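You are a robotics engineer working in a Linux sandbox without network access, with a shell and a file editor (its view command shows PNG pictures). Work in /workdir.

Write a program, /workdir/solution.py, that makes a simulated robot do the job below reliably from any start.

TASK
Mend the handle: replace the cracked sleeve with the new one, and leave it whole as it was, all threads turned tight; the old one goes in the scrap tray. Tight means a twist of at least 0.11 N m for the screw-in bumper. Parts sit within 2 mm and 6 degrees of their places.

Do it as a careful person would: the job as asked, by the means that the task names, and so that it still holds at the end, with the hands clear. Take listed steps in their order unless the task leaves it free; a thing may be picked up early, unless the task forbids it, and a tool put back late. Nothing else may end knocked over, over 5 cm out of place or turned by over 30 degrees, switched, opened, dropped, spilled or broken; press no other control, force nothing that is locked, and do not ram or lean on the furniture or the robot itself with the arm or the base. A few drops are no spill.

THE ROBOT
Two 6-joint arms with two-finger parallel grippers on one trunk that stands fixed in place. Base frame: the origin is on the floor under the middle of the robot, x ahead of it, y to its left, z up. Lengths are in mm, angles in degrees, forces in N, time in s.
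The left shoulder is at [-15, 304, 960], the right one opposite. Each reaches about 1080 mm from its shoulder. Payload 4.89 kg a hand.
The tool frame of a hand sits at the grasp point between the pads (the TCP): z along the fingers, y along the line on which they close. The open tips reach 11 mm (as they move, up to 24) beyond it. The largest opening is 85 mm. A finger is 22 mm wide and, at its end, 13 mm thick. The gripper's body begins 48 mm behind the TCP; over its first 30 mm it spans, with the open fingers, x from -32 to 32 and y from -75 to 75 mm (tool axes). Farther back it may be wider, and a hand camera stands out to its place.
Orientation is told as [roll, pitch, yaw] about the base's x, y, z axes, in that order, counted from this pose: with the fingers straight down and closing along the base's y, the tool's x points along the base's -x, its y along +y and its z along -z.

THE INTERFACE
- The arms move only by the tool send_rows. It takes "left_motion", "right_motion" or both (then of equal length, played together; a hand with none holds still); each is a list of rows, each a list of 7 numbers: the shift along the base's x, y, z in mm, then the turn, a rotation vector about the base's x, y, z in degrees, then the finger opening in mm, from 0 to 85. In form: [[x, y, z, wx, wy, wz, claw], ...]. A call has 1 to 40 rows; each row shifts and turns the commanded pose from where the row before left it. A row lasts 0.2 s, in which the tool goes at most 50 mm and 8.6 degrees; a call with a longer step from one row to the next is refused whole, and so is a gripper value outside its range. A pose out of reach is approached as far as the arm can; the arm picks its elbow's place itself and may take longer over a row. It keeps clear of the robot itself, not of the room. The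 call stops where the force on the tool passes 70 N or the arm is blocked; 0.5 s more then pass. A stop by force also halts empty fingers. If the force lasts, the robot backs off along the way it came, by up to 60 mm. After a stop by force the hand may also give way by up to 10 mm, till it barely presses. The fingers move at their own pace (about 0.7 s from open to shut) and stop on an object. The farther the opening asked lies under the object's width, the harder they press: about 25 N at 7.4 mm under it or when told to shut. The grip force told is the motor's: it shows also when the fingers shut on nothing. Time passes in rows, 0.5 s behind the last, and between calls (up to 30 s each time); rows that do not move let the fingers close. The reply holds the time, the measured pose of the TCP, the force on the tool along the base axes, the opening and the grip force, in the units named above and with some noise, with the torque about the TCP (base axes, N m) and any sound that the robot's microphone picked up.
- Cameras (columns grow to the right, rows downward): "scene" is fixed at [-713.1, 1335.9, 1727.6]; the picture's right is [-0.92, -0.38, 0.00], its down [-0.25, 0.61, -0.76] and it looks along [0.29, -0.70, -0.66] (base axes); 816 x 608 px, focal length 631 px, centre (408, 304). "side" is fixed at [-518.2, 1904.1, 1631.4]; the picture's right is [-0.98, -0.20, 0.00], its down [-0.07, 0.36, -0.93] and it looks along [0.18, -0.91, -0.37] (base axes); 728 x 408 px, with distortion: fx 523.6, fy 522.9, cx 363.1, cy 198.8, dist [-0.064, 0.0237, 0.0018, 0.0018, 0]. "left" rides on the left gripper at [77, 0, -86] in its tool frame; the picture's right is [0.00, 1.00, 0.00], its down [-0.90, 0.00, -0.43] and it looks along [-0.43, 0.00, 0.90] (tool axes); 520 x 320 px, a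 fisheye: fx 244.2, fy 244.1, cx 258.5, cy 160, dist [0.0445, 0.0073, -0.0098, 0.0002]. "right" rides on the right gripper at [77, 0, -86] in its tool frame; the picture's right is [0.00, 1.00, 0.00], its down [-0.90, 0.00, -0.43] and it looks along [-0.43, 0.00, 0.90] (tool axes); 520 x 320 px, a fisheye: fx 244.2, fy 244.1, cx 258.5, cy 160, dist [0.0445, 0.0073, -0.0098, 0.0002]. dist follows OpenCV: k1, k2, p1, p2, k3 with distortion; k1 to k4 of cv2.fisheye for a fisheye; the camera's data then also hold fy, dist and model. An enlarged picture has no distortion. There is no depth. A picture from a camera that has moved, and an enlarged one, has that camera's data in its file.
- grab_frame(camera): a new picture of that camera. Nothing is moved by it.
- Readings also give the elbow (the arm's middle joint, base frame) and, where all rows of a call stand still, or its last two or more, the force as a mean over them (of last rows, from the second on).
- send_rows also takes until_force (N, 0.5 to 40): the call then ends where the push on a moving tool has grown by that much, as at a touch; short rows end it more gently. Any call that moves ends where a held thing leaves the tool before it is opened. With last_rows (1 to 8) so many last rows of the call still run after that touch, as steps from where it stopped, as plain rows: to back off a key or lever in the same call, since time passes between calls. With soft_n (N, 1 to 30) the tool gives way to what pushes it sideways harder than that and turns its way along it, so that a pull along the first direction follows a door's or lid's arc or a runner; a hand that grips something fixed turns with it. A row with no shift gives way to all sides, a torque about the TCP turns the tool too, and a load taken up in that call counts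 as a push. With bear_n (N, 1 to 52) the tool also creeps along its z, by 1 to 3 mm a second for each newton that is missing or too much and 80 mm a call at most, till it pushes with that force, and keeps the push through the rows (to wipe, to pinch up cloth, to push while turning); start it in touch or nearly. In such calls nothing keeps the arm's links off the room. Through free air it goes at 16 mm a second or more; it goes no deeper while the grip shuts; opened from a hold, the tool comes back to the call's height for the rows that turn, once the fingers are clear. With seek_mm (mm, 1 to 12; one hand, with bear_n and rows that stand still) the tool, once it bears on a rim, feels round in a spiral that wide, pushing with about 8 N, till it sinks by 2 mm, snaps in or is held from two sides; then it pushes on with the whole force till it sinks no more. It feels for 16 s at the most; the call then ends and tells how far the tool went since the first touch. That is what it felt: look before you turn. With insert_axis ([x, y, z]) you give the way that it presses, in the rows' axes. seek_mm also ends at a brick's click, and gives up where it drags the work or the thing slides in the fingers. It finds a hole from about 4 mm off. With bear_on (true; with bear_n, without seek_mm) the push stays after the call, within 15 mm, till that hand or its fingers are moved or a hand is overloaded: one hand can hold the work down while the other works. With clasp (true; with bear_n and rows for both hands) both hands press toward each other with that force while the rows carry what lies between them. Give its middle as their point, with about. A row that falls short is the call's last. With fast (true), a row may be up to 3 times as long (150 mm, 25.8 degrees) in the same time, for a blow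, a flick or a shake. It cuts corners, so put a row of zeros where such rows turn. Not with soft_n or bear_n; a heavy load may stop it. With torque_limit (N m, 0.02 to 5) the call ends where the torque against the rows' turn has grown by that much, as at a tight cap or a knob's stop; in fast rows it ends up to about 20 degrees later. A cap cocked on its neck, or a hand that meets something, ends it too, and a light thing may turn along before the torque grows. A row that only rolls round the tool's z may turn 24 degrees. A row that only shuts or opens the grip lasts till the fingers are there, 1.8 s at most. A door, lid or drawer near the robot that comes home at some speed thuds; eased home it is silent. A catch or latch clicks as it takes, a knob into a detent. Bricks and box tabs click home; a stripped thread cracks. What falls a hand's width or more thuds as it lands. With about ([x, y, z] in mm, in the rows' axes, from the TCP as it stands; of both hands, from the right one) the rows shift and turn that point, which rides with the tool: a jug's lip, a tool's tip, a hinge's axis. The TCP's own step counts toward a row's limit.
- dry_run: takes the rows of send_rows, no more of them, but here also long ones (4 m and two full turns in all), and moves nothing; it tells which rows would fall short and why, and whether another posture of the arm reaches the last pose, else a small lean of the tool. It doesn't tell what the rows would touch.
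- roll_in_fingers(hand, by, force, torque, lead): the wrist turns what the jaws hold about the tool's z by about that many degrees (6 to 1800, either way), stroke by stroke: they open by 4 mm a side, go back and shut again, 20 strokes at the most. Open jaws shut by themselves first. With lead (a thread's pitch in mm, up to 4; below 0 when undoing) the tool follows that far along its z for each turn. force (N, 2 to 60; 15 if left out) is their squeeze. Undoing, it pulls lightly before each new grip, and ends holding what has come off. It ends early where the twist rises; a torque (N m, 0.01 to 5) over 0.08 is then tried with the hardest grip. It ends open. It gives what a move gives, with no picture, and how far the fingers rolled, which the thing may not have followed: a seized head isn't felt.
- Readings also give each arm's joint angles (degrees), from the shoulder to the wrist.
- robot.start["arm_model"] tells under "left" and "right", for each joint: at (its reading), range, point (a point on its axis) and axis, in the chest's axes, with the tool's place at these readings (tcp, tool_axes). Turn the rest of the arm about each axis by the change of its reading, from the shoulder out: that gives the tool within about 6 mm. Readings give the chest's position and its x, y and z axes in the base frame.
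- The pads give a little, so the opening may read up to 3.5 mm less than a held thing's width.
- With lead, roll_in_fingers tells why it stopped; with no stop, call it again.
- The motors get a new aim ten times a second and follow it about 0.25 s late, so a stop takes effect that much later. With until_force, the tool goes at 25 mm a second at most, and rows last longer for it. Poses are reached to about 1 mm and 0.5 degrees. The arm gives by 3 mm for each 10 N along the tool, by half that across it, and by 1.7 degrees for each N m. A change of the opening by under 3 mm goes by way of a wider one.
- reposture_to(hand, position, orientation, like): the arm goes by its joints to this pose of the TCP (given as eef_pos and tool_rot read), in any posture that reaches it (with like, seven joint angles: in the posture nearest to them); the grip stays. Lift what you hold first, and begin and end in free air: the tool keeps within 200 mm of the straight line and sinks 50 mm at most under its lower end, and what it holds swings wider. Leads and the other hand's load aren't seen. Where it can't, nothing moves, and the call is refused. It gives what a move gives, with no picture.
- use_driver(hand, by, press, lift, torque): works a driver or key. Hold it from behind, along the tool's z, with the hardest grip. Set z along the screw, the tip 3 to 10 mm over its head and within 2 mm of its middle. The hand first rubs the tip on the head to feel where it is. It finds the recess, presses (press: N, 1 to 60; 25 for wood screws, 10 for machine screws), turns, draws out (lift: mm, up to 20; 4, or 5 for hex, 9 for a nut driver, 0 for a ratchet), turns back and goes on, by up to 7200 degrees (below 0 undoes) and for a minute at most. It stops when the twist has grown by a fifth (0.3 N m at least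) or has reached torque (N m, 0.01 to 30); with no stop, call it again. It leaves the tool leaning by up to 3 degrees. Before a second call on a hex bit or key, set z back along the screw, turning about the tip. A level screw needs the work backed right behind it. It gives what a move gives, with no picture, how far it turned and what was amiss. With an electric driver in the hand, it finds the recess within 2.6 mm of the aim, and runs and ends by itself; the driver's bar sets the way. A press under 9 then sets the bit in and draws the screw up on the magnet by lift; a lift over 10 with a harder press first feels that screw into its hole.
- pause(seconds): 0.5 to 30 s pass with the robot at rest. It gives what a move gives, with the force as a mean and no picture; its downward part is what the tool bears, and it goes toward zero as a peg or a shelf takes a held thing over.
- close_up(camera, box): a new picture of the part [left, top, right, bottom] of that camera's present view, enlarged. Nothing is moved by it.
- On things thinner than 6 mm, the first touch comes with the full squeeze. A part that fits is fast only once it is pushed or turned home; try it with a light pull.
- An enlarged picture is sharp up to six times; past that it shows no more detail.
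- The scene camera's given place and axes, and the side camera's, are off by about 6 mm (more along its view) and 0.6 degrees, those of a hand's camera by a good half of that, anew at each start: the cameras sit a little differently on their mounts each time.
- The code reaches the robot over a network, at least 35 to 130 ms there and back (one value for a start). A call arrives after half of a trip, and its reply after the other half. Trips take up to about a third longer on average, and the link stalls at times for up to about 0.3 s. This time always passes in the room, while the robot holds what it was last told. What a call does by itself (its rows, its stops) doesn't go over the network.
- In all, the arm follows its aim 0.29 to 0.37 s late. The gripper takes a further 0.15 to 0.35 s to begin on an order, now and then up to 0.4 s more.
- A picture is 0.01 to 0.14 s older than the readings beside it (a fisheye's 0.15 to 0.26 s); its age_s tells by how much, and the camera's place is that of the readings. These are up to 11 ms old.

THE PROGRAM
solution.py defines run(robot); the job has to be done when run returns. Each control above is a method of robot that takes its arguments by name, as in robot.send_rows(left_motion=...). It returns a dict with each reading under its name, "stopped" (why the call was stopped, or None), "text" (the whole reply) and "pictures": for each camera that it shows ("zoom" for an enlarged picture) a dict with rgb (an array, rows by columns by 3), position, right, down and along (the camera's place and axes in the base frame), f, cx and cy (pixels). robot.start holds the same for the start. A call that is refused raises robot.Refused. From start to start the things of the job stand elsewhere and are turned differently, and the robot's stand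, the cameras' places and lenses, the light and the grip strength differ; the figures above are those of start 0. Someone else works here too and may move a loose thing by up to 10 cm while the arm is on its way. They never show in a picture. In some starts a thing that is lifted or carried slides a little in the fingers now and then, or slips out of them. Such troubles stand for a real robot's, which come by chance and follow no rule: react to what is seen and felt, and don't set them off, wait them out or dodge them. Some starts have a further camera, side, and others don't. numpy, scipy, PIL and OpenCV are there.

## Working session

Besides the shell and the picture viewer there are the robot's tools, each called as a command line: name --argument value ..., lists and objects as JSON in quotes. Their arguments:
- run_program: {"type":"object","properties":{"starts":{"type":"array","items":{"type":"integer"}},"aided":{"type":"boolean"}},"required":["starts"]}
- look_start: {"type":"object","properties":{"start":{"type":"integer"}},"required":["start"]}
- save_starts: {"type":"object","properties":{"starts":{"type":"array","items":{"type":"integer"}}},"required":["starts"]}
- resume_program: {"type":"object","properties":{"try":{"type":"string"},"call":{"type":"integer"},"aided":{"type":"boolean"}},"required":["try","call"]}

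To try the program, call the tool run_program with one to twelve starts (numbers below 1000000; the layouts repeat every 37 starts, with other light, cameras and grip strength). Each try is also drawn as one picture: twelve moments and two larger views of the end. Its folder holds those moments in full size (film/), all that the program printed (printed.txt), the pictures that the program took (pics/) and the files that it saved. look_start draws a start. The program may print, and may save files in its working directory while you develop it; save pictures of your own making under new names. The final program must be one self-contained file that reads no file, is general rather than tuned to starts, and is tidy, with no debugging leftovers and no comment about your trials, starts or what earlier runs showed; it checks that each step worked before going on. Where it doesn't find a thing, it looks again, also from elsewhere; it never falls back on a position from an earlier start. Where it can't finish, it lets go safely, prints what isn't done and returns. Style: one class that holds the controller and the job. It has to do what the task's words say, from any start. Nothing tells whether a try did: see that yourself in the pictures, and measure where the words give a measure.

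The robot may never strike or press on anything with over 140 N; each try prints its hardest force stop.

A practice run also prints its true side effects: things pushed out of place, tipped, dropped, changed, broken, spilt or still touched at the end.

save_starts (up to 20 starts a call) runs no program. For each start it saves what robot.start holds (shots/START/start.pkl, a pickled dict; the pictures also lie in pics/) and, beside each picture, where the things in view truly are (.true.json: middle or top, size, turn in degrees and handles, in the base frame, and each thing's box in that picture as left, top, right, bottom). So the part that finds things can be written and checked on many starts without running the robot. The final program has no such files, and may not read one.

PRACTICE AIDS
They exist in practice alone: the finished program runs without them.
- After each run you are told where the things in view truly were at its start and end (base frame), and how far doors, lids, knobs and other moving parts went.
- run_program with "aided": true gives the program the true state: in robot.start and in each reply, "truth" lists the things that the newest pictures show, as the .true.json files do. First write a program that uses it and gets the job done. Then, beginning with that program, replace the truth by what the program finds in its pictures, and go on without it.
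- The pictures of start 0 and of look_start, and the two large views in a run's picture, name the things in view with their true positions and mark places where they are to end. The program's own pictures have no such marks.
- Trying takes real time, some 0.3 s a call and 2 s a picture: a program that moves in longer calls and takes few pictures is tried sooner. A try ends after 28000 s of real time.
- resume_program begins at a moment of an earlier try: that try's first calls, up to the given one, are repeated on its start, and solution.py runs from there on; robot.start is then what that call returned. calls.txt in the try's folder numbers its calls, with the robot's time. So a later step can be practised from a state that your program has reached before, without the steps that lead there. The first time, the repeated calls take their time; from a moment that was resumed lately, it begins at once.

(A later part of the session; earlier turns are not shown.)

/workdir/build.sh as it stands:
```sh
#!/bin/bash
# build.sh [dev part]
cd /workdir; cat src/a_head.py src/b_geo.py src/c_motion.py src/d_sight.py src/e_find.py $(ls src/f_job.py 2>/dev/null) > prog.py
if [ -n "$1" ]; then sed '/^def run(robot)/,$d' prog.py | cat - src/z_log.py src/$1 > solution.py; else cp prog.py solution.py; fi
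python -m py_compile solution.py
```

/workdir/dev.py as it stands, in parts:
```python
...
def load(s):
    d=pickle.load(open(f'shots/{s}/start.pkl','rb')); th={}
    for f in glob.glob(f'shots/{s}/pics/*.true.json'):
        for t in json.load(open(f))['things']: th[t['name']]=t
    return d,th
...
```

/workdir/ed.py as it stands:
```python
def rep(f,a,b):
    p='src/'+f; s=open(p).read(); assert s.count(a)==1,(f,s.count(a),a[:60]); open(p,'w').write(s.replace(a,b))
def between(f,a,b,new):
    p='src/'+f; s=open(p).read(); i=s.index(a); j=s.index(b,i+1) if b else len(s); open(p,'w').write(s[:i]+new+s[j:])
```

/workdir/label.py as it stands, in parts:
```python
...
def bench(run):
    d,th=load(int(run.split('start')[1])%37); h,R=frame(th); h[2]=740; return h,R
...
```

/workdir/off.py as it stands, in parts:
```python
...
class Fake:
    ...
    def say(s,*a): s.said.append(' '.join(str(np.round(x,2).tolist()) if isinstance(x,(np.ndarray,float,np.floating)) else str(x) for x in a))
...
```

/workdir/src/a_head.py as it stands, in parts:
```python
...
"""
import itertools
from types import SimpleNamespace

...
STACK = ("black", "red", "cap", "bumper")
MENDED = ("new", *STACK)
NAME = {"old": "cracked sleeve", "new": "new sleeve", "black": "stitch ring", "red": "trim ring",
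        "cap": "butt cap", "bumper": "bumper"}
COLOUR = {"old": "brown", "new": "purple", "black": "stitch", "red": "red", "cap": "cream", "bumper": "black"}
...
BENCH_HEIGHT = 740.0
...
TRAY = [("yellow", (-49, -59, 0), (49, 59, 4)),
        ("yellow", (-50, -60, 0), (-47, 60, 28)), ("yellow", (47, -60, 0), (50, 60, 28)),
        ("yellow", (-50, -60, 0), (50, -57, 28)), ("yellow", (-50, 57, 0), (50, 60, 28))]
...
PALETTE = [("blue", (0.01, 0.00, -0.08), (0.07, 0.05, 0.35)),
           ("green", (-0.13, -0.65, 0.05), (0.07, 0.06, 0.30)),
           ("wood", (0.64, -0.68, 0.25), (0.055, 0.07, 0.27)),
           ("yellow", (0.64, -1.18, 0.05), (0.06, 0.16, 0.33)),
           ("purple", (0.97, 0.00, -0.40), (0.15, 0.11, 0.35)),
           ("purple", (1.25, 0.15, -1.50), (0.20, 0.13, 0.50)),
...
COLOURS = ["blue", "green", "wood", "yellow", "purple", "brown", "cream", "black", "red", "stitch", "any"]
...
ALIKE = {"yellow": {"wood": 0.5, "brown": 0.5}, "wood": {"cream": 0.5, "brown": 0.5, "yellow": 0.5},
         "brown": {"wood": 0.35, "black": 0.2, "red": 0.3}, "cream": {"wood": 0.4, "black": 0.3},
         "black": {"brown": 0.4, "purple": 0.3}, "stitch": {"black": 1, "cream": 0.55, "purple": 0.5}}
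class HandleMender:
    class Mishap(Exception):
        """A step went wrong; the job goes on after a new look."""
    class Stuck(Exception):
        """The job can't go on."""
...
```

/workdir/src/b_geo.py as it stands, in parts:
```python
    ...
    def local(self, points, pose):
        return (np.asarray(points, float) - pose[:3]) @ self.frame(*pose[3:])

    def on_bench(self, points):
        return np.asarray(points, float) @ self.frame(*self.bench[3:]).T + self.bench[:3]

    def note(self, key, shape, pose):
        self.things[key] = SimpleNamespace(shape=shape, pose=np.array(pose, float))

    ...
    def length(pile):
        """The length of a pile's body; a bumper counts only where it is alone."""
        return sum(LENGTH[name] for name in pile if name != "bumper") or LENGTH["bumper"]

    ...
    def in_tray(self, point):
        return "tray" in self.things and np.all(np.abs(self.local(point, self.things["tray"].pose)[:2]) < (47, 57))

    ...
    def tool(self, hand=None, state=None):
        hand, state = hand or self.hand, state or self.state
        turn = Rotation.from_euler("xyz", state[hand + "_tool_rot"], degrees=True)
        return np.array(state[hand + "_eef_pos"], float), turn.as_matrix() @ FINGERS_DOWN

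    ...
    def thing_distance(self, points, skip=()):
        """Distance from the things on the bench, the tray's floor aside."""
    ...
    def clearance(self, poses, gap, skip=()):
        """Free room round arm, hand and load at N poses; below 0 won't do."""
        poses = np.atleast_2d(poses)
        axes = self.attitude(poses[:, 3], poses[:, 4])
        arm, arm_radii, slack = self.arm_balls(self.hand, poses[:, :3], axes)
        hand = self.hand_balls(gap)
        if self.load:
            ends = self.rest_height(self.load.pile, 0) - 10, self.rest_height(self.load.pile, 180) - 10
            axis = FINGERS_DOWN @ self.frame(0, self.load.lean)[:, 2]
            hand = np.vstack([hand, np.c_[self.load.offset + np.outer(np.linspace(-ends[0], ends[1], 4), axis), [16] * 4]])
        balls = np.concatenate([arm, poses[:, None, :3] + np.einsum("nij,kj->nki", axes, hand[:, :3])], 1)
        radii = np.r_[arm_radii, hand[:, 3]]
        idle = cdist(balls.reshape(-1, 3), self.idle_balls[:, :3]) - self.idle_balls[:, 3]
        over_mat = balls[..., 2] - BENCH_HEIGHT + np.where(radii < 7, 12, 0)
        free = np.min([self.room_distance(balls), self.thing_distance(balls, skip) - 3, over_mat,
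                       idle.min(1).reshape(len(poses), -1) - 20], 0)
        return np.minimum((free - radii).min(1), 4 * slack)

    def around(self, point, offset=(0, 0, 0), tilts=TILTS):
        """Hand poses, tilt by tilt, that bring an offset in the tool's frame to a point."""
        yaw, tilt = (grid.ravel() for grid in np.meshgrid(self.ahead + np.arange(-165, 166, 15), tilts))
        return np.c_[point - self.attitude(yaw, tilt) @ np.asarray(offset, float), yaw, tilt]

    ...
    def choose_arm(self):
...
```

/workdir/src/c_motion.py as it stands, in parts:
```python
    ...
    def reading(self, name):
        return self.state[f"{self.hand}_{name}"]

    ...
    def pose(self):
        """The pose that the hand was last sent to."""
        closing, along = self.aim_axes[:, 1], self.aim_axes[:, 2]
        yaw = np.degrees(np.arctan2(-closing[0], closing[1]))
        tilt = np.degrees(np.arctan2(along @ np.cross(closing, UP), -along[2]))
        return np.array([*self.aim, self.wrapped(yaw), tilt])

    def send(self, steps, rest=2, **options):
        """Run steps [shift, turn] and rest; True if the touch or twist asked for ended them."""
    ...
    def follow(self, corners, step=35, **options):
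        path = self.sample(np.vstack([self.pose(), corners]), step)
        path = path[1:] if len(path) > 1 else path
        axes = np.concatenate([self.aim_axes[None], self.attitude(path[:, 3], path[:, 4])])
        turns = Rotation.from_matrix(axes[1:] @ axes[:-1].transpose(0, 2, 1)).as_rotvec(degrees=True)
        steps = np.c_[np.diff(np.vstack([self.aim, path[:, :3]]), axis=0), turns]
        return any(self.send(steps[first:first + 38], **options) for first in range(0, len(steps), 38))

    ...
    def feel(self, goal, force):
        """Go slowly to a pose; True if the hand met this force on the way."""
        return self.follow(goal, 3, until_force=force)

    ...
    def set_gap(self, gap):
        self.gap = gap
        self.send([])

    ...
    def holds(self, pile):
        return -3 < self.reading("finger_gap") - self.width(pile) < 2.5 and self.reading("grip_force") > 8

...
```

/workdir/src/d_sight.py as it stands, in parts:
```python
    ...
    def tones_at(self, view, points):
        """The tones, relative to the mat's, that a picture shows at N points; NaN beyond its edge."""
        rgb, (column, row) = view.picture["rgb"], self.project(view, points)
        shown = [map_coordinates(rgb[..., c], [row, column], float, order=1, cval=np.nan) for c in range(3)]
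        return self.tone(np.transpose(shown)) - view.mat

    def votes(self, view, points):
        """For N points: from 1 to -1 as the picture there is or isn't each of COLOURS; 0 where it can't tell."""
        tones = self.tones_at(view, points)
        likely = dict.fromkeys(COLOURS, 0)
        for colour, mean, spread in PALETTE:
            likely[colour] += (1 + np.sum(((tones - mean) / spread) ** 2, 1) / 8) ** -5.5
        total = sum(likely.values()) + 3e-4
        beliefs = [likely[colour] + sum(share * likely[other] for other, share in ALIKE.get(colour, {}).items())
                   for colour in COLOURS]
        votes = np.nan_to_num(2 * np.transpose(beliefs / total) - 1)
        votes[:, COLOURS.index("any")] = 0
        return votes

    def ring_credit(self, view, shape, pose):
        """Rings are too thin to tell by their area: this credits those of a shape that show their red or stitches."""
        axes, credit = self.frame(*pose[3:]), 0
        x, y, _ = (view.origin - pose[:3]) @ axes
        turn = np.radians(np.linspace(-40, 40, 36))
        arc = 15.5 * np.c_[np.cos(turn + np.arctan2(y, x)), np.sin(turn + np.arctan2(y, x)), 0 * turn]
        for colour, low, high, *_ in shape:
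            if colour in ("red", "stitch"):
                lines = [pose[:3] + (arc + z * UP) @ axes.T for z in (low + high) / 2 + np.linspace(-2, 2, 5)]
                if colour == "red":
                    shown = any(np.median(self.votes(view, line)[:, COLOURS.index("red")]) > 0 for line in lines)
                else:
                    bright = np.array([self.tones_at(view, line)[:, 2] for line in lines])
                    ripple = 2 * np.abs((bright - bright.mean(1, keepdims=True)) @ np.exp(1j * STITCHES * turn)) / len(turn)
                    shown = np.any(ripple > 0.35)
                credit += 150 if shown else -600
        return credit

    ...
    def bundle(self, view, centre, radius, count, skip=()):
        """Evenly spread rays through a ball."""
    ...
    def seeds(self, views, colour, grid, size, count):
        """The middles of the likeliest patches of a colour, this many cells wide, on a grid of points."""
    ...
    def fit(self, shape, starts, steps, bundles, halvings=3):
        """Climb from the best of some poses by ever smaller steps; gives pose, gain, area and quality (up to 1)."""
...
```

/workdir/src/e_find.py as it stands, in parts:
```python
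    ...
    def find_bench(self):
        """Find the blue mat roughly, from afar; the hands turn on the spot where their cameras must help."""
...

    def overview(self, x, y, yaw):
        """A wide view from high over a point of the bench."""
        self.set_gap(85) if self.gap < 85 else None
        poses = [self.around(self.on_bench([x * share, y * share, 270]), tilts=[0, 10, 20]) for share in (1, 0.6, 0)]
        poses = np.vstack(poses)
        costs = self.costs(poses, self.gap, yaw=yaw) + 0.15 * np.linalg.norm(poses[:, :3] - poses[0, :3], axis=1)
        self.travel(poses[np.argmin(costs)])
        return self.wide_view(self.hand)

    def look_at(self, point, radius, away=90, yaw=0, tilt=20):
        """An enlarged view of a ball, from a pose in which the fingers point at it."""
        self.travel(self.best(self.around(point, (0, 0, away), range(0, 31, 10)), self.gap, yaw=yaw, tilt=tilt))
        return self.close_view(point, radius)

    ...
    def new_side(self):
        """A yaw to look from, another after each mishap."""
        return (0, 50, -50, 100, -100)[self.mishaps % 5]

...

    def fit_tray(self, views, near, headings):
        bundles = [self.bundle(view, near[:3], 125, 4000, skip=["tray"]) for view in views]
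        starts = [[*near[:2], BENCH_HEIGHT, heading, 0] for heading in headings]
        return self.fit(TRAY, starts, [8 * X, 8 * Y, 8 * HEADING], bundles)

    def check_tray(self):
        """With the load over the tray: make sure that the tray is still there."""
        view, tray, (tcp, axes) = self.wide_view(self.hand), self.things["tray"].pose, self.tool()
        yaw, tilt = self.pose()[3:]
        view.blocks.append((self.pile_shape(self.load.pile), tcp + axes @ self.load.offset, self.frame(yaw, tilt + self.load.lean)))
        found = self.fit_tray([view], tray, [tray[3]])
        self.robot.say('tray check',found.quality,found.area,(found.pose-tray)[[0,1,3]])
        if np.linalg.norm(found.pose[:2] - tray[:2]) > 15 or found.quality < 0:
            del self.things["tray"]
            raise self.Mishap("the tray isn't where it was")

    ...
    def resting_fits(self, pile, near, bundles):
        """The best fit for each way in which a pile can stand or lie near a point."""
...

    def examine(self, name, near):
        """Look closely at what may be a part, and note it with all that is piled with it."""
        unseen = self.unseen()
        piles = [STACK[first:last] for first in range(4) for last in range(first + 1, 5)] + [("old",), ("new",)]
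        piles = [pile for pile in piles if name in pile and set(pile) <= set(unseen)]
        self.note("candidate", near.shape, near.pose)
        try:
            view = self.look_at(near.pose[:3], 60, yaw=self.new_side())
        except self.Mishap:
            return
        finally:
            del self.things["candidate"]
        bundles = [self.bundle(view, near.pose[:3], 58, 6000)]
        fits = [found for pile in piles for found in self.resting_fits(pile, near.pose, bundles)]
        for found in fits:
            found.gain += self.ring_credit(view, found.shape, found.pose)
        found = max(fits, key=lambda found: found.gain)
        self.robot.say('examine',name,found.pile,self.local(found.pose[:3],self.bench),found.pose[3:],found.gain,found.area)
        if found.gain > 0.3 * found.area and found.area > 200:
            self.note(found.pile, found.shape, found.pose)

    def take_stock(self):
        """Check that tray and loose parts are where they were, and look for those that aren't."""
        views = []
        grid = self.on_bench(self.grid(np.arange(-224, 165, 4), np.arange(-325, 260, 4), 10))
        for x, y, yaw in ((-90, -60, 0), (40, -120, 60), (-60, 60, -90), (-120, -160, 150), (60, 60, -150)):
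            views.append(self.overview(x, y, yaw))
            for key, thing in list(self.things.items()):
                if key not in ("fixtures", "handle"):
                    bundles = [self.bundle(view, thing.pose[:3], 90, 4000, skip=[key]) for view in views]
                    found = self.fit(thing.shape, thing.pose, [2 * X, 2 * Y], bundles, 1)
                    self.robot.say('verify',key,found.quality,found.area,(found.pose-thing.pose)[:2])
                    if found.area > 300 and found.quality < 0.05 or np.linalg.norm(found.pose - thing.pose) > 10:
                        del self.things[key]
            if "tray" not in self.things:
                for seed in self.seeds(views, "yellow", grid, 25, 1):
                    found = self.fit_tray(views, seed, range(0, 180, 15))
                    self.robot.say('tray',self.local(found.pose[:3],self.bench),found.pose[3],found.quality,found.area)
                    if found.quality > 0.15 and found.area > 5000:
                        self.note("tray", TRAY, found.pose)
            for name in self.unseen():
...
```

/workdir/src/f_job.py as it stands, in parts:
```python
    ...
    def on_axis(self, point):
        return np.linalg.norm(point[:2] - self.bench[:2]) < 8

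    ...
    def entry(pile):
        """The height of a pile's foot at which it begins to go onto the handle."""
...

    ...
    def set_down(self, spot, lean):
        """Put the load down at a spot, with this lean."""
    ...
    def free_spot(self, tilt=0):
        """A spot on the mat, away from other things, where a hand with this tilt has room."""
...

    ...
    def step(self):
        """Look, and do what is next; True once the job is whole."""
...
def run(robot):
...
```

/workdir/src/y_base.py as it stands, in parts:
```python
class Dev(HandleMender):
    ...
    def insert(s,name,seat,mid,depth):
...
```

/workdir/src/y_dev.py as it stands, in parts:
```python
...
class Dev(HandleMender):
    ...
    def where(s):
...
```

```bash
cd /workdir && cat src/f_job.py
```

```text
    # ---- handling
    def grasps(self, pile, pose, floor):
        """Hand poses that would hold a pile with the finger tips just over its floor; and its lean as seen by each."""
        lying, ringed = pose[4] == 90, not {"black", "red"}.isdisjoint(pile)
        point = pose[:3] + (20 * UP if self.length(pile) > 60 and not lying else 0)
        poses = self.around(point, tilts=[0] if ringed and not lying else TILTS)
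        if lying:
            poses[:, 3] = self.wrapped(pose[3] + 180 * (np.arange(len(poses)) % 2))
            poses = np.unique(poses, axis=0)
        yaw, tilt = np.radians(poses[:, 3:].T)
        lift = np.maximum(floor + 1.5 + self.tip_reach(31) * np.cos(tilt) + 11 * np.abs(np.sin(tilt)) - point[2], 0)
        back = 0.6 * np.tan(tilt)
        poses[:, :3] += lift[:, None] * np.c_[-back * np.cos(yaw), -back * np.sin(yaw), np.ones(len(poses))]
        return poses, pose[4] * (np.sign(np.cos(yaw - np.radians(pose[3]))) if lying else np.ones(len(poses)))

    def plan_grasp(self, pile, pose, floor, target, leans, skip):
        """A grasp from which a pile can be put at a target with one of these leans: pose, lean in hand, new lean."""
        poses, seen = self.grasps(pile, pose, floor)
        gap = self.width(pile) + 16
        landing = self.costs(self.around(target), gap, [pile, "handle"] if self.on_axis(target) else [pile], (0, 60))
        turns = (np.subtract.outer(leans, seen) + 180) % 360 - 180
        costs = self.costs(poses, gap, skip, (0, 30, 60))
        costs = costs + np.interp(poses[:, 4] + turns, TILTS, landing.reshape(len(TILTS), -1).min(1), BARRED, BARRED)
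        turn, grasp = np.unravel_index(np.argmin(costs), costs.shape)
        if costs[turn, grasp] >= BARRED:
            return None
        return poses[grasp], seen[grasp] - poses[grasp, 4], seen[grasp] + turns[turn, grasp]

    def on_axis(self, point):
        return np.linalg.norm(point[:2] - self.bench[:2]) < 8

    def lift(self, pile, pose, grasp, lean, clear):
        """Go down on a pile, grip it and raise it by the height that frees it."""
        self.set_gap(self.width(pile) + 16)
        if self.feel(grasp + 3 * Z, 8):
            raise self.Mishap(f"the fingers met something on their way to the {NAME[pile[0]]}")
        self.settle(grasp, 1.5, 0.9)
        self.grip(pile)
        tcp, axes = self.tool()
        self.things.pop(pile, None)
        self.load = SimpleNamespace(pile=pile, offset=(pose[:3] - tcp) @ axes * (1, 0, 1), lean=lean)
        self.tight = False
        if self.feel(grasp + 12 * Z, 15):
            raise self.Mishap(f"the {NAME[pile[0]]} won't lift")
        self.follow(grasp + clear * Z, 12)
        self.check_load()

    def check_load(self):
        """Make sure that the load is held, and see if it has slid in the fingers or lost a ring."""
        load = self.load
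        if not self.holds(load.pile):
            raise self.Mishap(f"the {NAME[load.pile[0]]} slipped out of the fingers")
        (tcp, axes), (yaw, tilt) = self.tool(), self.pose()[3:]
        pose = np.r_[tcp + axes @ load.offset, yaw, tilt + load.lean]
        bundles = [self.bundle(self.close_view(pose[:3] - 5 * UP, 50), pose[:3] - 5 * UP, 48, 8000)]
        rings = len({"black", "red"} & set(load.pile[:-1]))
        fits = {load.pile[lost:]: self.fit(self.pile_shape(load.pile[lost:]), pose - np.outer(range(-6, 30, 3), Z),
                                           [1.5 * Z], bundles) for lost in range(rings + 1)}
        pile = max(fits, key=lambda pile: fits[pile].gain + self.ring_credit(bundles[0].view, self.pile_shape(pile), fits[pile].pose))
        found = fits[pile]
        forward = np.r_[self.frame(yaw)[:, 0], 0, 0]
        loose = self.fit(self.pile_shape(pile), found.pose, [2 * forward, 2 * Z, 4 * LEAN], bundles)
        self.robot.say('load',pile,[round(f.gain) for f in fits.values()],found.quality,(found.pose-pose)[2],'loose',loose.gain,(loose.pose-pose)@forward,(loose.pose-pose)[[2,4]])
        if loose.gain > found.gain + 0.15 * found.area:
            found = loose
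        load.pile, load.offset, load.lean = pile, (found.pose[:3] - tcp) @ axes, found.pose[4] - tilt

    def pick_up(self, pile, target, leans):
        """Pick up a loose pile so that it can be put at a target; gives its lean there, None if that can't be."""
        for _ in range(3):
            pose = self.things[pile].pose
            floor = pose[2] - self.rest_height(pile, pose[4])
            plan = self.plan_grasp(pile, pose, floor, target, leans, [pile])
            if plan is None:
                return None
            grasp, lean, new_lean = plan
            over = grasp + 55 * Z
            if np.linalg.norm(self.pose() - over) > 12:
                self.set_gap(65)
                self.travel(over)
            shift = self.check_pile(pile)
            if np.linalg.norm(shift) < 8:
                self.lift(pile, pose + shift, grasp + shift, lean, 45)
                return new_lean
        raise self.Mishap(f"the {NAME[pile[0]]} isn't where it was")

    def pull_off(self, pile, target):
        """Take the top pile off the handle, so that it can be stood at a target."""
        foot = self.seat(self.fitted[:-len(pile)], pile)
        pose = np.r_[self.bench[:3] + (foot + self.length(pile) / 2) * UP, 0, 0]
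        plan = self.plan_grasp(pile, pose, BENCH_HEIGHT + foot, target, [0], ["handle"])
        if plan is None:
            raise self.Stuck(f"there is no way to take the {NAME[pile[0]]} off")
        grasp, lean, _ = plan
        over = np.r_[grasp[:2], BENCH_HEIGHT + TENON_TOP + (58 + self.undone if "bumper" in pile else 36), grasp[3:]]
        if self.on_axis(self.aim) and abs(self.pose()[4] - grasp[4]) < 2:
            self.spin(grasp[3] - self.pose()[3])
        else:
            self.travel(over)
        self.fitted = self.fitted[:-len(pile)]
        self.note_handle()
        self.lift(pile, pose, grasp, lean, self.entry(pile) - foot + 18)

    @staticmethod
    def seat(under, pile):
        """The height over the bench at which a pile rests on these parts of the handle."""
        return {"cap": CAP_SEAT, "bumper": HEAD_SEAT + THREAD}.get(pile[0], SEAT + sum(LENGTH[name] for name in under))

    @staticmethod
    def entry(pile):
        """The height of a pile's foot at which it begins to go onto the handle."""
        return HEAD_SEAT + SCREW if pile == ("bumper",) else TENON_TOP

    def bring(self, middle, lean, rise, skip=()):
        """Carry the load to a height over where its middle is to be; gives the hand's pose down there."""
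        poses = self.around(middle, self.load.offset, [lean - self.load.lean])
        pose = self.best(poses, self.gap + 25, skip, (10, rise), yaw=self.pose()[3] - self.ahead)
        self.travel(pose + rise * Z)
        self.check_load()
        pose[4] = lean - self.load.lean
        pose[:3] = middle - self.attitude(*pose[3:]) @ self.load.offset
        return pose

    def release(self, rise):
        self.set_gap(self.width(self.load.pile) + 16)
        self.load = None
        self.follow(self.pose() + rise * Z, 15)

    def set_down(self, spot, lean):
        """Put the load down at a spot, with this lean."""
        middle = np.r_[spot[:2], self.floor_under(spot) + self.rest_height(self.load.pile, lean)]
        pose = self.bring(middle, lean, 40)
        if self.in_tray(spot):
            self.check_tray()
        self.follow(pose + 25 * Z)
        self.feel(pose - 12 * Z, 3)
        if self.tool()[0][2] > pose[2] + 14:
            self.note(f"obstacle {len(self.things)}", self.part_shape("new", 0), [*spot[:2], BENCH_HEIGHT, 0, 0])
            raise self.Mishap("something is in the way")
        pile = self.load.pile
        self.release(60)
        heading, lean = (pose[3] + 180 * (lean < 0), 90) if abs(lean) == 90 else (0, 0)
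        self.note(pile, self.pile_shape(pile, lean == 0), [*middle, heading, lean])

    def free_spot(self, tilt=0):
        """A spot on the mat, away from other things, where a hand with this tilt has room."""
        spots = self.on_bench(self.grid(np.arange(-160, 121, 20), np.arange(-180, 81, 20), 25)).reshape(-1, 3)
        costs = 0.15 * np.linalg.norm(spots - self.bench[:3], axis=1) - np.minimum(self.thing_distance(spots), 75)
        best = np.argsort(costs)[:40]
        room = [self.costs(self.around(spots[k] + 10 * UP, tilts=[tilt]), 50, rises=(0, 60)).min() for k in best]
        return spots[best[np.argmin(costs[best] + room)]]

    def put_on(self, pile):
        """Slip the load onto the handle, feeling for the way where it doesn't go on at once."""
        seat = self.seat(self.fitted, pile)
        middle, depth = self.bench[:3] + (seat + self.length(pile) / 2) * UP, self.entry(pile) - seat
        for _ in range(3):
            pose = self.bring(middle, 0, depth + 22, ["handle"])
            if self.load.pile != pile:
                raise self.Mishap(f"the {NAME[pile[0]]} fell off on the way")
            self.settle(pose + (depth + 6) * Z, 1)
            self.feel(pose - 4 * Z, 6)
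            if self.tool()[0][2] > pose[2] + depth - 8:
                self.send([], 5, bear_n=10, seek_mm=4, insert_axis=[0, 0, -1])
                self.feel(np.r_[self.aim[:2], pose[2] - 4, pose[3:]], 8)
            if self.tool()[0][2] < pose[2] + depth - 8:
                return self.release(depth / 2 + 35)
            self.follow(self.pose() + 22 * Z, 10)
        raise self.Mishap(f"the {NAME[pile[0]]} won't go onto the handle")

    def empty_hand(self):
        """After a mishap: set down what the fingers still hold, open them and draw the hand up."""
        if self.load:
            self.send([])
            foot = self.tool()[0][2] - BENCH_HEIGHT - self.load.offset[2] - self.length(self.load.pile) / 2
            on_handle = self.on_axis(self.aim) and foot < self.entry(self.load.pile) - 4
            if self.holds(self.load.pile) and not on_handle:
                self.follow(self.pose() + 20 * Z, 10)
                self.set_down(self.free_spot(), 90 * round((self.pose()[4] + self.load.lean) / 90))
            elif self.reading("finger_gap") > self.gap + 2:
                self.feel(np.r_[self.aim[:2], BENCH_HEIGHT + 24, self.pose()[3:]], 3)
            self.load = None
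        if self.gap < 47:
            self.set_gap(47)
        if self.thing_distance(self.aim[None])[0] < 32 or self.aim[2] < BENCH_HEIGHT + 70:
            self.follow(np.r_[self.aim[:2], max(self.aim[2] + 40, BENCH_HEIGHT + (205 if self.on_axis(self.aim) else 110)), self.pose()[3:]], 15)

    # ---- the bumper's thread
    def reach_bumper(self, yaw):
        grasp = np.r_[self.bench[:3] + (HEAD_SEAT + LENGTH["bumper"] + max(self.undone, 0) + 12) * UP, self.ahead + yaw, 0]
        self.travel(grasp + 22 * Z)
        self.set_gap(40)
        if self.feel(grasp, 8):
            raise self.Mishap("the fingers met something on their way to the bumper")
        self.settle(grasp)

    def unscrew(self):
        """Turn the bumper out, stroke by stroke, till a light pull finds it free."""
        self.reach_bumper(-150)
        self.tight = False
        for _ in range(12):
            self.grip(("bumper",))
            rise = min(PITCH * 300 / 360, max(THREAD - self.undone, 0))
            self.spin(300, rise)
            self.undone += rise
            pose = self.pose()
            free = self.undone > THREAD - 1 and not self.feel(pose + 8 * Z, 8)
            self.follow(pose)
            self.set_gap(36)
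            if free:
                return
            self.spin(-300)
        raise self.Stuck("the bumper won't come out")

    def screw_in(self):
        """Run the bumper in by long strokes, then tighten it to a set twist."""
        self.reach_bumper(150)
        while self.undone > 2:
            self.grip(("bumper",))
            seated = self.spin(-300, -PITCH * 300 / 360, torque_limit=0.08)
            self.undone = 0 if seated else self.undone - PITCH * 300 / 360
            self.set_gap(36)
            self.spin(self.ahead + (150 if self.undone > 2 else 0) - self.pose()[3])
        for _ in range(3):
            self.state = self.robot.roll_in_fingers(hand=self.hand, by=900, force=20, torque=0.25, lead=PITCH)
            self.aim, self.aim_axes = self.tool()
            self.tight = "rose to the torque" in (self.state["stopped"] or "")
            if self.tight:
                break
        self.set_gap(47)
        self.follow(self.pose() + 35 * Z, 15)
        if not self.tight:
            raise self.Mishap("the bumper didn't come tight")

    # ---- the job
    def turn_up(self, pile):
        """Bring a pile that lies or stands on its head a quarter turn nearer to upright, or to where that can be done."""
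        spot = self.free_spot(45)
        upended = self.things[pile].pose[4] == 180
        lean = self.pick_up(pile, spot, [90, -90] if upended else [0] if pile[0] == "cap" else [0, 180])
        if lean is None:
            lean = self.pick_up(pile, spot, [180] if upended else [90, -90])
        if lean is None:
            raise self.Stuck(f"the {NAME[pile[0]]} lies out of reach")
        self.set_down(spot, lean)

    def fit_next(self):
        pile = self.pile_with(MENDED[len(self.fitted)])
        lean = self.things[pile].pose[4]
        target = self.bench[:3] + (self.seat(self.fitted, pile) + (52 if pile == ("new",) else 24)) * UP
        if (lean == 0 or pile == ("bumper",)) and self.pick_up(pile, target, [0]) is not None:
            self.put_on(pile)
        else:
            self.turn_up(pile)

    def step(self):
        """Look, and do what is next; True once the job is whole."""
        self.empty_hand()
        if not self.measured:
            self.measure_handle()
        self.inspect_handle()
        self.take_stock()
        right = next(count for count in range(5, -1, -1) if self.fitted[:count] == MENDED[:count])
        wrong = self.fitted[right:]
        if wrong == ("old",):
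            tray = self.things["tray"].pose[:3]
            self.pull_off(wrong, tray + 56 * UP)
            self.set_down(tray, 0)
        elif wrong:
            spot = self.free_spot()
            if "bumper" in wrong:
                self.unscrew()
            self.pull_off(tuple(name for name in wrong if name != "old"), spot)
            self.set_down(spot, 0)
        elif not self.in_tray(self.things["old",].pose[:3]):
            tray = self.things["tray"].pose[:3]
            lean = self.pick_up(("old",), tray + 35 * UP, [0, 90, -90])
            if lean is None:
                raise self.Stuck("the cracked sleeve lies out of reach")
            self.set_down(tray, lean)
        elif self.fitted != MENDED:
            self.fit_next()
        elif not self.tight:
            self.screw_in()
        elif self.undone > 2.5:
            self.unscrew()
        else:
            return True
        return False

    def mend(self):
        try:
            self.find_bench()
            self.choose_arm()
            for _ in range(40):
                try:
                    if self.step():
                        return print("The handle is mended and the cracked sleeve is in the tray.")
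                except self.Mishap as mishap:
                    print("Mishap:", mishap)
                    self.mishaps += 1
                    if self.mishaps > 9:
                        break
            raise self.Stuck("too much has gone wrong")
        except (self.Stuck, self.robot.Refused) as trouble:
            print("Not done:", trouble)


def run(robot):
    HandleMender(robot).mend()
```

```bash
cd /workdir && cat src/y_dev.py src/z_log.py off.py ed.py showlog.py t9.py; ls runs
```

```text
TN={'new':'sleeve','old':'cracked sleeve','black':'black stitch ring','red':'red trim ring','cap':'cream butt cap','bumper':'screw-in bumper'}
class Dev(HandleMender):
    def tr(s,name):
        t=s.robot.truth.get(TN[name]); return None if t is None else np.array(t['centre'],float)
    def true_middle(s,pile):
        if 'cap' in pile: return s.tr('cap')-[0,0,(s.length(pile)-25)/2]
        return s.tr(pile[0])
    def where(s):
        return ' '.join('%s%s/%d'%(n,s.local(s.tr(n),s.bench).round().astype(int).tolist(),s.robot.truth[TN[n]].get('tilt',0)) for n in TN if s.tr(n) is not None)
    def measure_handle(s):
        h=s.tr('old'); s.robot.tag='measure'; super().measure_handle()
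        if h is not None: s.robot.say('ERR handle',s.bench[:2]-h[:2])
    def check_load(s):
        before=s.load.offset.copy(); super().check_load()
        if s.robot.truth:
            tcp,axes=s.tool(); t=(s.true_middle(s.load.pile)-tcp)@axes; s.robot.say('ERR load',s.load.pile[0],'before',before-t,'after',s.load.offset-t,'tilt',s.robot.truth[TN[s.load.pile[0]]].get('tilt'))
    def step(s):
        try: return super().step()
        except s.Mishap as m:
            s.robot.say('MISHAP',s.robot.tag,m,'tcp',s.local(s.tool()[0],s.bench).round(),s.reading('finger_gap'),s.where() if s.robot.truth else ''); raise
def tagged(name):
    def f(s,*a,**k):
        old=s.robot.tag; s.robot.tag=name
        r=getattr(HandleMender,name)(s,*a,**k); s.robot.tag=old; return r
    setattr(Dev,name,f)
for n in('inspect_handle','take_stock','examine','lift','pick_up','pull_off','set_down','put_on','empty_hand','unscrew','screw_in'): tagged(n)
def run(robot):
    Dev(Logged(robot)).mend()
import pickle,copy
SNAPS=[]
def recorded(name):
    inner=getattr(Dev,name)
    def f(s,*a):
        d={k:v for k,v in s.__dict__.items() if k!='robot'}; d['state']={k:v for k,v in s.state.items() if k not in('pictures','truth','arm_model','text')}
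        SNAPS.append(pickle.dumps((name,s.robot.n,d,a))); pickle.dump(SNAPS,open('snaps.pkl','wb'))
        return inner(s,*a)
    setattr(Dev,name,f)
for n in('measure_handle','inspect_handle','take_stock','examine','check_load','check_tray','check_pile','set_down','pick_up'): recorded(n)

import json
class Logged:
    """dev only: logs every call"""
    def __init__(s,r):
        s.r=r; s.start=r.start; s.Refused=r.Refused; s.n=0; s.truth={}; s.tag=''; s.f=open('log.jsonl','w'); s.note(r.start,'start',{})
    def note(s,o,name,kw):
        for t in o.get('truth',[]) or []: s.truth[t['name']]=t
        keep=('sleeve','cracked sleeve','black stitch ring','red trim ring','cream butt cap','screw-in bumper','scrap tray')
        d={k:(v.tolist() if hasattr(v,'tolist') else v) for k,v in o.items() if k not in('pictures','truth','arm_model','text')}
        d['extra']=[l for l in o.get('text','').split('\n') if l and not l.startswith(('left_','right_','chest','clock','left joints','right joints','stops so','stopped'))]
        a={k:(v if not k.endswith('_motion') else [len(v)]+np.round(np.sum(v,0)[:6],2).tolist()+[v[-1][6]]) for k,v in kw.items()}
        d.update(n=s.n,call=name,args=a,tag=s.tag,truth={t['name']:{k:t[k] for k in ('centre','top','yaw','tilt') if k in t} for t in o.get('truth',[]) or [] if t['name'] in keep})
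        s.f.write(json.dumps(d,default=lambda v:np.asarray(v).tolist())+'\n'); s.f.flush()
    def say(s,*a):
        s.f.write(json.dumps({'say':' '.join(str(np.round(x,2).tolist()) if isinstance(x,(np.ndarray,float,np.floating)) else str(x) for x in a),'n':s.n})+'\n'); s.f.flush()
    def __getattr__(s,name):
        def f(**kw):
            o=getattr(s.r,name)(**kw); s.n+=1; s.note(o,name,kw); return o
        return f
# offline helpers
from data import *; import ast,types,time,sys,pickle
import prog as S
np.set_printoptions(suppress=True,precision=2,linewidth=200)
AM=ast.literal_eval(open('runs/004_start0/printed.txt').read().split('\n')[1])
def mk(start=None): return S.HandleMender(types.SimpleNamespace(start=start or {},say=print))
def shot(s):
    d,th=load(s); d['arm_model']=AM; h,R=frame(th); return mk(d),d,th,np.r_[h[:2],740,th['cracked sleeve']['yaw']+90,0]
def truthful(s):
    c,d,th,b=shot(s); c.bench=b; c.note_handle(); c.choose_arm(); t=th['scrap tray']; tp=np.array(t.get('top',t.get('centre')))
    c.note('tray',S.TRAY,[*tp[:2],740,t['yaw'],0]); c.note(('new',),c.pile_shape(('new',)),[*th['sleeve']['centre'],0,0]); return c
def V(c,f): c.state=f['state']; c.hand=f['hand']; return c.view(f['pic'],f['hand'])
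PAL=np.array([(200,90,0),(0,160,0),(120,180,230),(0,230,230),(200,0,170),(20,60,130),(255,255,255),(70,70,70),(0,0,255)],float)
def allrays(v):
    from vis0 import pixel_rays
    p=dict(v.picture); p['right'],p['down'],p['along']=v.axes.T; return pixel_rays(p)
def classim(c,v):
    r=allrays(v); b=(c.votes(v,v.origin+100*r)[:,:9]+1)/2; return (b@PAL).clip(0,255).reshape(v.picture['rgb'].shape).astype(np.uint8)
def overlay(c,v,shape,pose,im=None,col=(0,255,0)):
    r=allrays(v); pose=np.asarray(pose,float); t,l=c.cast(shape,pose[None,:3],c.frame(pose[3],pose[4])[None],v.origin,r); l=l.reshape(v.picture['rgb'].shape[:2])
    im=bgr(v.picture) if im is None else im; e=(l!=np.roll(l,1,0))|(l!=np.roll(l,1,1)); im[e]=col; return im
def gamma(im,g=0.7): return (255*(im/255.)**g).astype(np.uint8)
TN={'new':'sleeve','old':'cracked sleeve','black':'black stitch ring','red':'red trim ring','cap':'cream butt cap','bumper':'screw-in bumper'}
class Fake:
    Refused=KeyError
    def __init__(s,run):
        s.fs=frames(run); L=json.loads(open(f'runs/{run}/log.jsonl').readline()); s.hand=s.fs[0]['hand']
        s.start={**L,'arm_model':AM,'pictures':{h:loadpic(f'runs/{run}/pics/000_{h}.png') for h in('left','right')}}; s.said=[]
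    def say(s,*a): s.said.append(' '.join(str(np.round(x,2).tolist()) if isinstance(x,(np.ndarray,float,np.floating)) else str(x) for x in a))
    def pic(s,key,zoom):
        s.f=f=next(f for f in s.fs if f['n']>s.n and f['zoom']==zoom); s.n=f['n']; s.c.state=f['state']; s.used.append(f); return {'pictures':{key:f['pic']}}
    def grab_frame(s,camera): return s.pic(camera,False)
    def close_up(s,camera,box): return s.pic('zoom',True)
    def tr(s,n): return np.array(s.f['truth'][TN[n]]['centre'],float)
def snaps(run,*names):
    r=Fake(run)
    for b in pickle.load(open(f'runs/{run}/snaps.pkl','rb')):
        name,n,d,a=pickle.loads(b)
        if name in names:
            c=S.HandleMender(r); c.__dict__.update(d); r.c,r.n,r.said,r.used=c,n,[],[]; c.travel=lambda *a:None; c.set_gap=lambda *a:None; yield name,n,c,a,r
def runs(pat): return sorted((os.path.basename(p) for p in glob.glob('runs/'+pat) if os.path.exists(p+'/snaps.pkl')),key=lambda r:(r[:3],int(r.split('start')[1])))
def middle(c,r,pile): return r.tr('cap')-[0,0,(c.length(pile)-25)/2] if 'cap' in pile else r.tr(pile[0])
def rep(f,a,b):
    p='src/'+f; s=open(p).read(); assert s.count(a)==1,(f,s.count(a),a[:60]); open(p,'w').write(s.replace(a,b))
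def between(f,a,b,new):
    p='src/'+f; s=open(p).read(); i=s.index(a); j=s.index(b,i+1) if b else len(s); open(p,'w').write(s[:i]+new+s[j:])
import sys,json,numpy as np,re
d=sys.argv[1]; pat=sys.argv[2] if len(sys.argv)>2 else '.'; parts=sys.argv[3] if len(sys.argv)>3 else ''
AB={'n':'sleeve','o':'cracked sleeve','k':'black stitch ring','r':'red trim ring','c':'cream butt cap','b':'screw-in bumper','t':'scrap tray'}
L=[json.loads(l) for l in open(f'runs/{d}/log.jsonl')]
hand='left' if any('left_motion' in l.get('args',{}) for l in L) else 'right'
lo,hi=(map(int,sys.argv[4].split('-')) if len(sys.argv)>4 else (0,9999))
f=lambda v:','.join('%g'%x for x in v)
for l in L:
    if not lo<=l['n']<=hi: continue
    if 'say' in l:
        print('  #',l['n'],l['say']); continue
    if not re.search(pat,l['tag']+' '+l['call']): continue
    a=dict(l['args']); m=a.pop(hand+'_motion',None); a.pop('camera',None); a.pop('hand',None)
    o=[l['n'],l['tag']]
    if m: o+=['[%s]'%f(m)]
    else: o+=[l['call'][:4]]
    if a: o+=[' '.join('%s=%s'%kv for kv in a.items())]
    if hand+'_eef_pos' in l: o+=['t%.0f'%l['clock'],'p',f(l[hand+'_eef_pos']),'y%.0f'%l[hand+'_tool_rot'][2],'F',f(l[hand+'_contact_force']),'T%g'%l[hand+'_wrist_torque'][2],'g%g/%g'%(l[hand+'_finger_gap'],l[hand+'_grip_force'])]
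    if l.get('stopped'): o+=['STOP',re.sub(r'stopped in row|.(right|left) hand.|the commanded pose.*|changed by as much as was asked','',l['stopped'])[:150]]
    ex=[e for e in l['extra'] if not e.startswith(('The force is','A new pic','picture','Picture'))]
    if ex and l['call'] not in('grab_frame','close_up','start'): o+=[str(ex)[:300]]
    for p in parts:
        t=l['truth'].get(AB[p])
        if t: o+=['|'+p,f(t.get('centre',t.get('top')))+('' if not t.get('tilt') else ' t%g'%t['tilt'])+(' y%g'%t['yaw'] if p=='b' else '')]
    print(*o)
from off import *
for s in range(37):
    c,d,th,b=shot(s); t0=time.time(); log=[]; fb=c.fit_bench
    def spy(*a): r=fb(*a); log.append(round(r.quality,2)); return r
    c.fit_bench=spy
    try: c.find_bench(); print(s,(c.bench-b)[[0,1,3]],log,round(time.time()-t0,1),end=' | ')
    except Exception as e: print(s,'FAIL',repr(e)[:40],log,end=' | ')
003_start3
004_start0
005_start0
006_start0
007_start0
008_start0
009_start0
010_start1
010_start10
010_start12
010_start2
010_start27
010_start3
010_start4
010_start5
010_start6
010_start7
010_start8
010_start9
011_start0
012_start0
012_start14
013_start0
014_start0
014_start5
015_start1
015_start10
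015_start11
015_start12
015_start2
015_start27
015_start3
015_start4
015_start6
015_start7
015_start8
015_start9
016_start1
016_start2
017_start1
017_start2
017_start27
017_start7
```

```bash
cd /workdir && cat > /tmp/p1.py <<'EOF'
import sys; sys.path.insert(0,'/workdir')
from ed import *
rep('b_geo.py',"        over_mat = balls[..., 2] - BENCH_HEIGHT + np.where(radii < 7, 12, 0)\n",
"        over_mat = np.where(radii > 16, balls[..., 2] - BENCH_HEIGHT, 200)  # fingers and load may go down to it\n")
between('f_job.py',"    def empty_hand(self):","    # ---- the bumper's thread",'''    def withdraw(self):
        """Draw the hand straight up, if it is down among the things."""
        clear = BENCH_HEIGHT + (210 if self.on_axis(self.aim) else 110)
        if self.aim[2] < clear - 25 or self.thing_distance(self.aim[None])[0] < 32:
            self.follow(np.r_[self.aim[:2], max(clear, self.aim[2] + 30), self.pose()[3:]], 15)

    def empty_hand(self):
        """After a mishap: set down what the fingers still hold, open them and draw the hand up."""
        if self.load:
            self.send([])
            foot = self.tool()[0][2] - BENCH_HEIGHT - self.load.offset[2] - self.length(self.load.pile) / 2
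            on_handle = self.on_axis(self.aim) and foot < self.entry(self.load.pile) - 4
            if self.holds(self.load.pile) and not on_handle:
                self.withdraw()
                self.set_down(self.free_spot(), 90 * round((self.pose()[4] + self.load.lean) / 90))
        self.let_go()

    def let_go(self):
        """Lower whatever is between the fingers till it rests on something, open them and draw the hand up."""
        if self.load and self.reading("finger_gap") > self.gap + 2:
            self.feel(np.r_[self.aim[:2], BENCH_HEIGHT + 24, self.pose()[3:]], 3)
        self.load = None
        if self.gap < 47:
            self.set_gap(47)
        self.withdraw()

''')
between('f_job.py',"    def mend(self):","def run(robot)",'''    def work(self):
        self.find_bench()
        self.choose_arm()
        for _ in range(40):
            try:
                if self.step():
                    return
            except self.Mishap as mishap:
                print(f"Looking again, as {mishap}.")
                self.mishaps += 1
                if self.mishaps > 9:
                    break
        raise self.Stuck("too much has gone wrong")

    def undone_work(self):
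        old = self.things.get(("old",))
        checks = [("the cracked sleeve isn't in the tray", old and self.in_tray(old.pose[:3])),
                  *((f"the {NAME[name]} isn't fitted", self.fitted[:k + 1] == MENDED[:k + 1]) for k, name in enumerate(MENDED)),
                  ("the bumper isn't tightened", self.tight)]
        return "; ".join(text for text, done in checks if not done)

    def mend(self):
        try:
            self.work()
            print("The handle is mended and the cracked sleeve is in the tray.")
        except (self.Stuck, self.robot.Refused) as trouble:
            print(f"Giving up, as {trouble}. Not done: {self.undone_work()}.")
            for ending in (self.empty_hand, self.let_go) if self.hand else ():
                with contextlib.suppress(self.Mishap, self.robot.Refused):
                    return ending()


''')
rep('a_head.py',"import itertools\n","import contextlib\nimport itertools\n")
# take_stock with single views
between('e_find.py',"    def examine(self, name, near):",None,'''    def examine(self, name, near):
        """Look closely at what may be a part, and note it with all that is piled with it."""
        unseen = self.unseen()
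        piles = [STACK[first:last] for first in range(4) for last in range(first + 1, 5)] + [("old",), ("new",)]
        piles = [pile for pile in piles if name in pile and set(pile) <= set(unseen)]
        for _ in range(2):
            self.note("candidate", near.shape, near.pose)
            try:
                view = self.look_at(near.pose[:3], 60, yaw=self.new_side())
            except self.Mishap:
                return
            finally:
                del self.things["candidate"]
            bundles = [self.bundle(view, near.pose[:3], 58, 6000)]
            fits = [found for pile in piles for found in self.resting_fits(pile, near.pose, bundles)]
            for found in fits:
                found.gain += self.ring_credit(view, found.shape, found.pose)
            found = max(fits, key=lambda found: found.gain)
            self.robot.say('examine',name,found.pile,self.local(found.pose[:3],self.bench),found.pose[3:],found.gain,found.area)
            if found.gain < 0.3 * found.area or found.area < 200:
                return
            if np.linalg.norm((found.pose - near.pose)[:3]) < 20:
                return self.note(found.pile, found.shape, found.pose)
            near = found

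    def verify_things(self, view):
        """Forget the tray or a loose part if a view shows that it has gone from its place."""
        for key in [key for key in ("tray", *self.piles()) if key in self.things]:
            thing = self.things[key]
            bundles = [self.bundle(view, thing.pose[:3], 90, 4000, skip=[key])]
            found = self.fit(thing.shape, thing.pose, [2 * X, 2 * Y], bundles, 1)
            self.robot.say('verify',key,found.quality,found.area,(found.pose-thing.pose)[:2])
            if found.area > 300 and found.quality < 0.05 or np.linalg.norm(found.pose - thing.pose) > 10:
                del self.things[key]

    def find_tray(self, view, grid):
        for seed in self.seeds([view], "yellow", grid, 25, 1):
            found = self.fit_tray(view, seed, range(0, 180, 15))
            self.robot.say('tray',self.local(found.pose[:3],self.bench),found.pose[3],found.quality,found.area)
            if found.quality > 0.1:
                x, y, _ = self.local(found.pose[:3], self.bench)
                found = self.fit_tray(self.overview(x, y, self.new_side(), 210), found.pose, range(0, 180, 15))
                self.robot.say('tray2',self.local(found.pose[:3],self.bench),found.pose[3],found.quality,found.area)
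                if found.quality > 0.15 and found.area > 5000:
                    self.note("tray", TRAY, found.pose)

    def find_part(self, name, view, grid):
        for seed in self.seeds([view], COLOUR[name], grid, 7, 3):
            if name in self.unseen():
                bundles = [self.bundle(view, seed, 60, 1500)]
                guess = max(self.resting_fits((name,), seed, bundles), key=lambda found: found.gain)
                self.robot.say('guess',name,self.local(guess.pose[:3],self.bench),guess.pose[3:],guess.quality,guess.area)
                if guess.quality > 0.1 and guess.area > 100:
                    self.examine(name, guess)

    def take_stock(self):
        """Check that tray and loose parts are where they were, and look for those that aren't."""
        grid = self.on_bench(self.grid(np.arange(-224, 165, 4), np.arange(-325, 260, 4), 10))
        for x, y, yaw in ((-90, -60, 0), (40, -120, 60), (-60, 60, -90), (-120, -160, 150), (60, 60, -150)):
            view = self.overview(x, y, yaw)
            self.verify_things(view)
            if "tray" not in self.things:
                self.find_tray(view, grid)
            for name in self.unseen():
                self.find_part(name, view, grid)
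            if "tray" in self.things and not self.unseen():
                return
        missing = [NAME[name] for name in self.unseen()] + ["scrap tray"]
        for pile in self.piles():
            del self.things[pile]
        raise self.Mishap(f"the {missing[0]} is not to be seen")
''')
rep('e_find.py','''    def fit_tray(self, views, near, headings):
        bundles = [self.bundle(view, near[:3], 125, 4000, skip=["tray"]) for view in views]
''','''    def fit_tray(self, view, near, headings):
        bundles = [self.bundle(view, near[:3], 125, 4000, skip=["tray"])]
''')
rep('e_find.py',"self.fit_tray([view], tray, [tray[3]])","self.fit_tray(view, tray, [tray[3]])")
rep('e_find.py','''    def overview(self, x, y, yaw):
        """A wide view from high over a point of the bench."""
        self.set_gap(85) if self.gap < 85 else None
        poses = [self.around(self.on_bench([x * share, y * share, 270]), tilts=[0, 10, 20]) for share in (1, 0.6, 0)]
''','''    def overview(self, x, y, yaw, height=270):
        """A wide view from high over a point of the bench."""
        self.open_wide()
        poses = [self.around(self.on_bench([x * share, y * share, height]), tilts=[0, 10, 20]) for share in (1, 0.6, 0)]
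''')
rep('e_find.py',"        self.set_gap(85) if self.gap < 85 else None\n","        self.open_wide()\n")
rep('c_motion.py',"    @staticmethod\n    def width(pile):",'''    def open_wide(self):
        if self.gap < 85:
            self.set_gap(85)

    @staticmethod
    def width(pile):''')
rep('f_job.py',"        if loose.gain > found.gain + 0.15 * found.area:","        if loose.gain > found.gain + 0.15 * found.area and loose.pose[2] < pose[2] + 4:")
EOF
python /tmp/p1.py && ./build.sh y_dev.py && python t9.py
```

```text
0 FAIL ValueError('setting an array element wit [] | 1 FAIL ValueError('setting an array element wit [] | 2 FAIL ValueError('setting an array element wit [] | 3 FAIL ValueError('setting an array element wit [] | 4 FAIL ValueError('setting an array element wit [] | 5 FAIL ValueError('setting an array element wit [] | 6 FAIL ValueError('setting an array element wit [] | 7 FAIL ValueError('setting an array element wit [] | 8 FAIL ValueError('setting an array element wit [] | 9 FAIL ValueError('setting an array element wit [] | 10 FAIL ValueError('setting an array element wit [] | 11 FAIL ValueError('setting an array element wit [] | 12 FAIL ValueError('setting an array element wit [] | 13 FAIL ValueError('setting an array element wit [] | 14 FAIL ValueError('setting an array element wit [] | 15 FAIL ValueError('setting an array element wit [] | 16 FAIL ValueError('setting an array element wit [] | 17 FAIL ValueError('setting an array element wit [] | 18 FAIL ValueError('setting an array element wit [] | 19 FAIL ValueError('setting an array element wit [] | 20 FAIL ValueError('setting an array element wit [] | 21 FAIL ValueError('setting an array element wit [] | 22 FAIL ValueError('setting an array element wit [] | 23 FAIL ValueError('setting an array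 element wit [] | 24 FAIL ValueError('setting an array element wit [] | 25 FAIL ValueError('setting an array element wit [] | 26 FAIL ValueError('setting an array element wit [] | 27 FAIL ValueError('setting an array element wit [] | 28 FAIL ValueError('setting an array element wit [] | 29 FAIL ValueError('setting an array element wit [] | 30 FAIL ValueError('setting an array element wit [] | 31 FAIL ValueError('setting an array element wit [] | 32 FAIL ValueError('setting an array element wit [] | 33 FAIL ValueError('setting an array element wit [] | 34 FAIL ValueError('setting an array element wit [] | 35 FAIL ValueError('setting an array element wit [] | 36 FAIL ValueError('setting an array element wit [] | 
```

```bash
cd /workdir && cat > /tmp/p1.py <<'EOF'
import sys; sys.path.insert(0,'/workdir')
from ed import *
between('d_sight.py',"        tones = self.tones_at(view, points)\n        likely","    def ring_credit",'''        kinds, means, spreads = zip(*PALETTE)
        likely = (1 + np.sum(((self.tones_at(view, points)[:, None] - means) / spreads) ** 2, 2) / 8) ** -5.5
        counts = [[ALIKE.get(colour, {}).get(kind, kind == colour) for colour in COLOURS] for kind in kinds]
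        votes = np.nan_to_num(2 * likely @ counts / (likely.sum(1, keepdims=True) + 3e-4) - 1)
        votes[:, COLOURS.index("any")] = 0
        return votes

''')
EOF
python /tmp/p1.py && ./build.sh y_dev.py && python t9.py
```

```text
0 [ 1.  -1.  -0.6] [np.float64(0.45)] 4.2 | 1 [-11.09  -0.53   0.  ] [np.float64(0.64)] 3.8 | 2 [-1.  -4.  -0.6] [np.float64(0.46)] 3.2 | 3 [1.56 0.11 0.  ] [np.float64(0.46)] 3.3 | 4 [-9.15  1.11  0.  ] [np.float64(0.53)] 3.4 | 5 [-1.44 -2.89  0.  ] [np.float64(0.64)] 3.2 | 6 [-5.   6.   0.6] [np.float64(0.51)] 4.0 | 7 [-4.44  0.11  0.  ] [np.float64(0.55)] 3.7 | 8 [-9.44  6.11 -0.6 ] [np.float64(0.59)] 3.4 | 9 [-2.44  2.11  0.  ] [np.float64(0.66)] 3.4 | 10 [-4.09  4.47  0.  ] [np.float64(0.63)] 3.4 | 11 [-1.44 -0.89  0.  ] [np.float64(0.6)] 3.8 | 12 [1. 2. 0.] [np.float64(0.46)] 3.7 | 13 [-3.09  0.47  0.  ] [np.float64(0.51)] 3.7 | 14 [-3.  3.  0.] [np.float64(0.67)] 3.5 | 15 [-1.44 -4.89 -0.6 ] [np.float64(0.41)] 3.3 | 16 [ 0.56 -0.18 -0.6 ] [np.float64(0.61)] 3.8 | 17 [-2.09  4.47  0.  ] [np.float64(0.57)] 3.7 | 18 [-1.44 -1.89  0.  ] [np.float64(0.67)] 3.8 | 19 [-1.44  1.11  0.  ] [np.float64(0.51)] 3.2 | 20 [-5.09  1.47  0.  ] [np.float64(0.63)] 3.6 | 21 [-7.09 -0.53  0.  ] [np.float64(0.69)] 3.7 | 22 [-5.44  0.11  0.  ] [np.float64(0.63)] 3.8 | 23 [ 1.  -5.  -0.6] [np.float64(0.47)] 4.0 | 24 [-0.8   3.47  0.6 ] [np.float64(0.53)] 3.5 | 25 [-2.8   2.76  0.  ] [np.float64(0.54)] 3.8 | 26 [-3.44 -1.89 -0.6 ] [np.float64(0.55)] 4.2 | 27 [0. 2. 0.] [np.float64(0.41)] 4.2 | 28 [  3.91 -10.53   0.  ] [np.float64(0.56)] 3.7 | 29 [-6.15 -5.89  0.  ] [np.float64(0.51)] 3.6 | 30 [-0.09 -0.53  0.6 ] [np.float64(0.52)] 3.6 | 31 [-2.  -2.  -0.6] [np.float64(0.6)] 3.7 | 32 [-3.   0.  -0.6] [np.float64(0.41)] 3.9 | 33 [-14.44  -0.89   0.  ] [np.float64(0.51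)] 4.3 | 34 [-1.44  3.11  0.  ] [np.float64(0.54)] 3.7 | 35 [-6.44  1.11  0.  ] [np.float64(0.65)] 3.8 | 36 [6.56 2.11 0.6 ] [np.float64(0.58)] 3.8 | 
```

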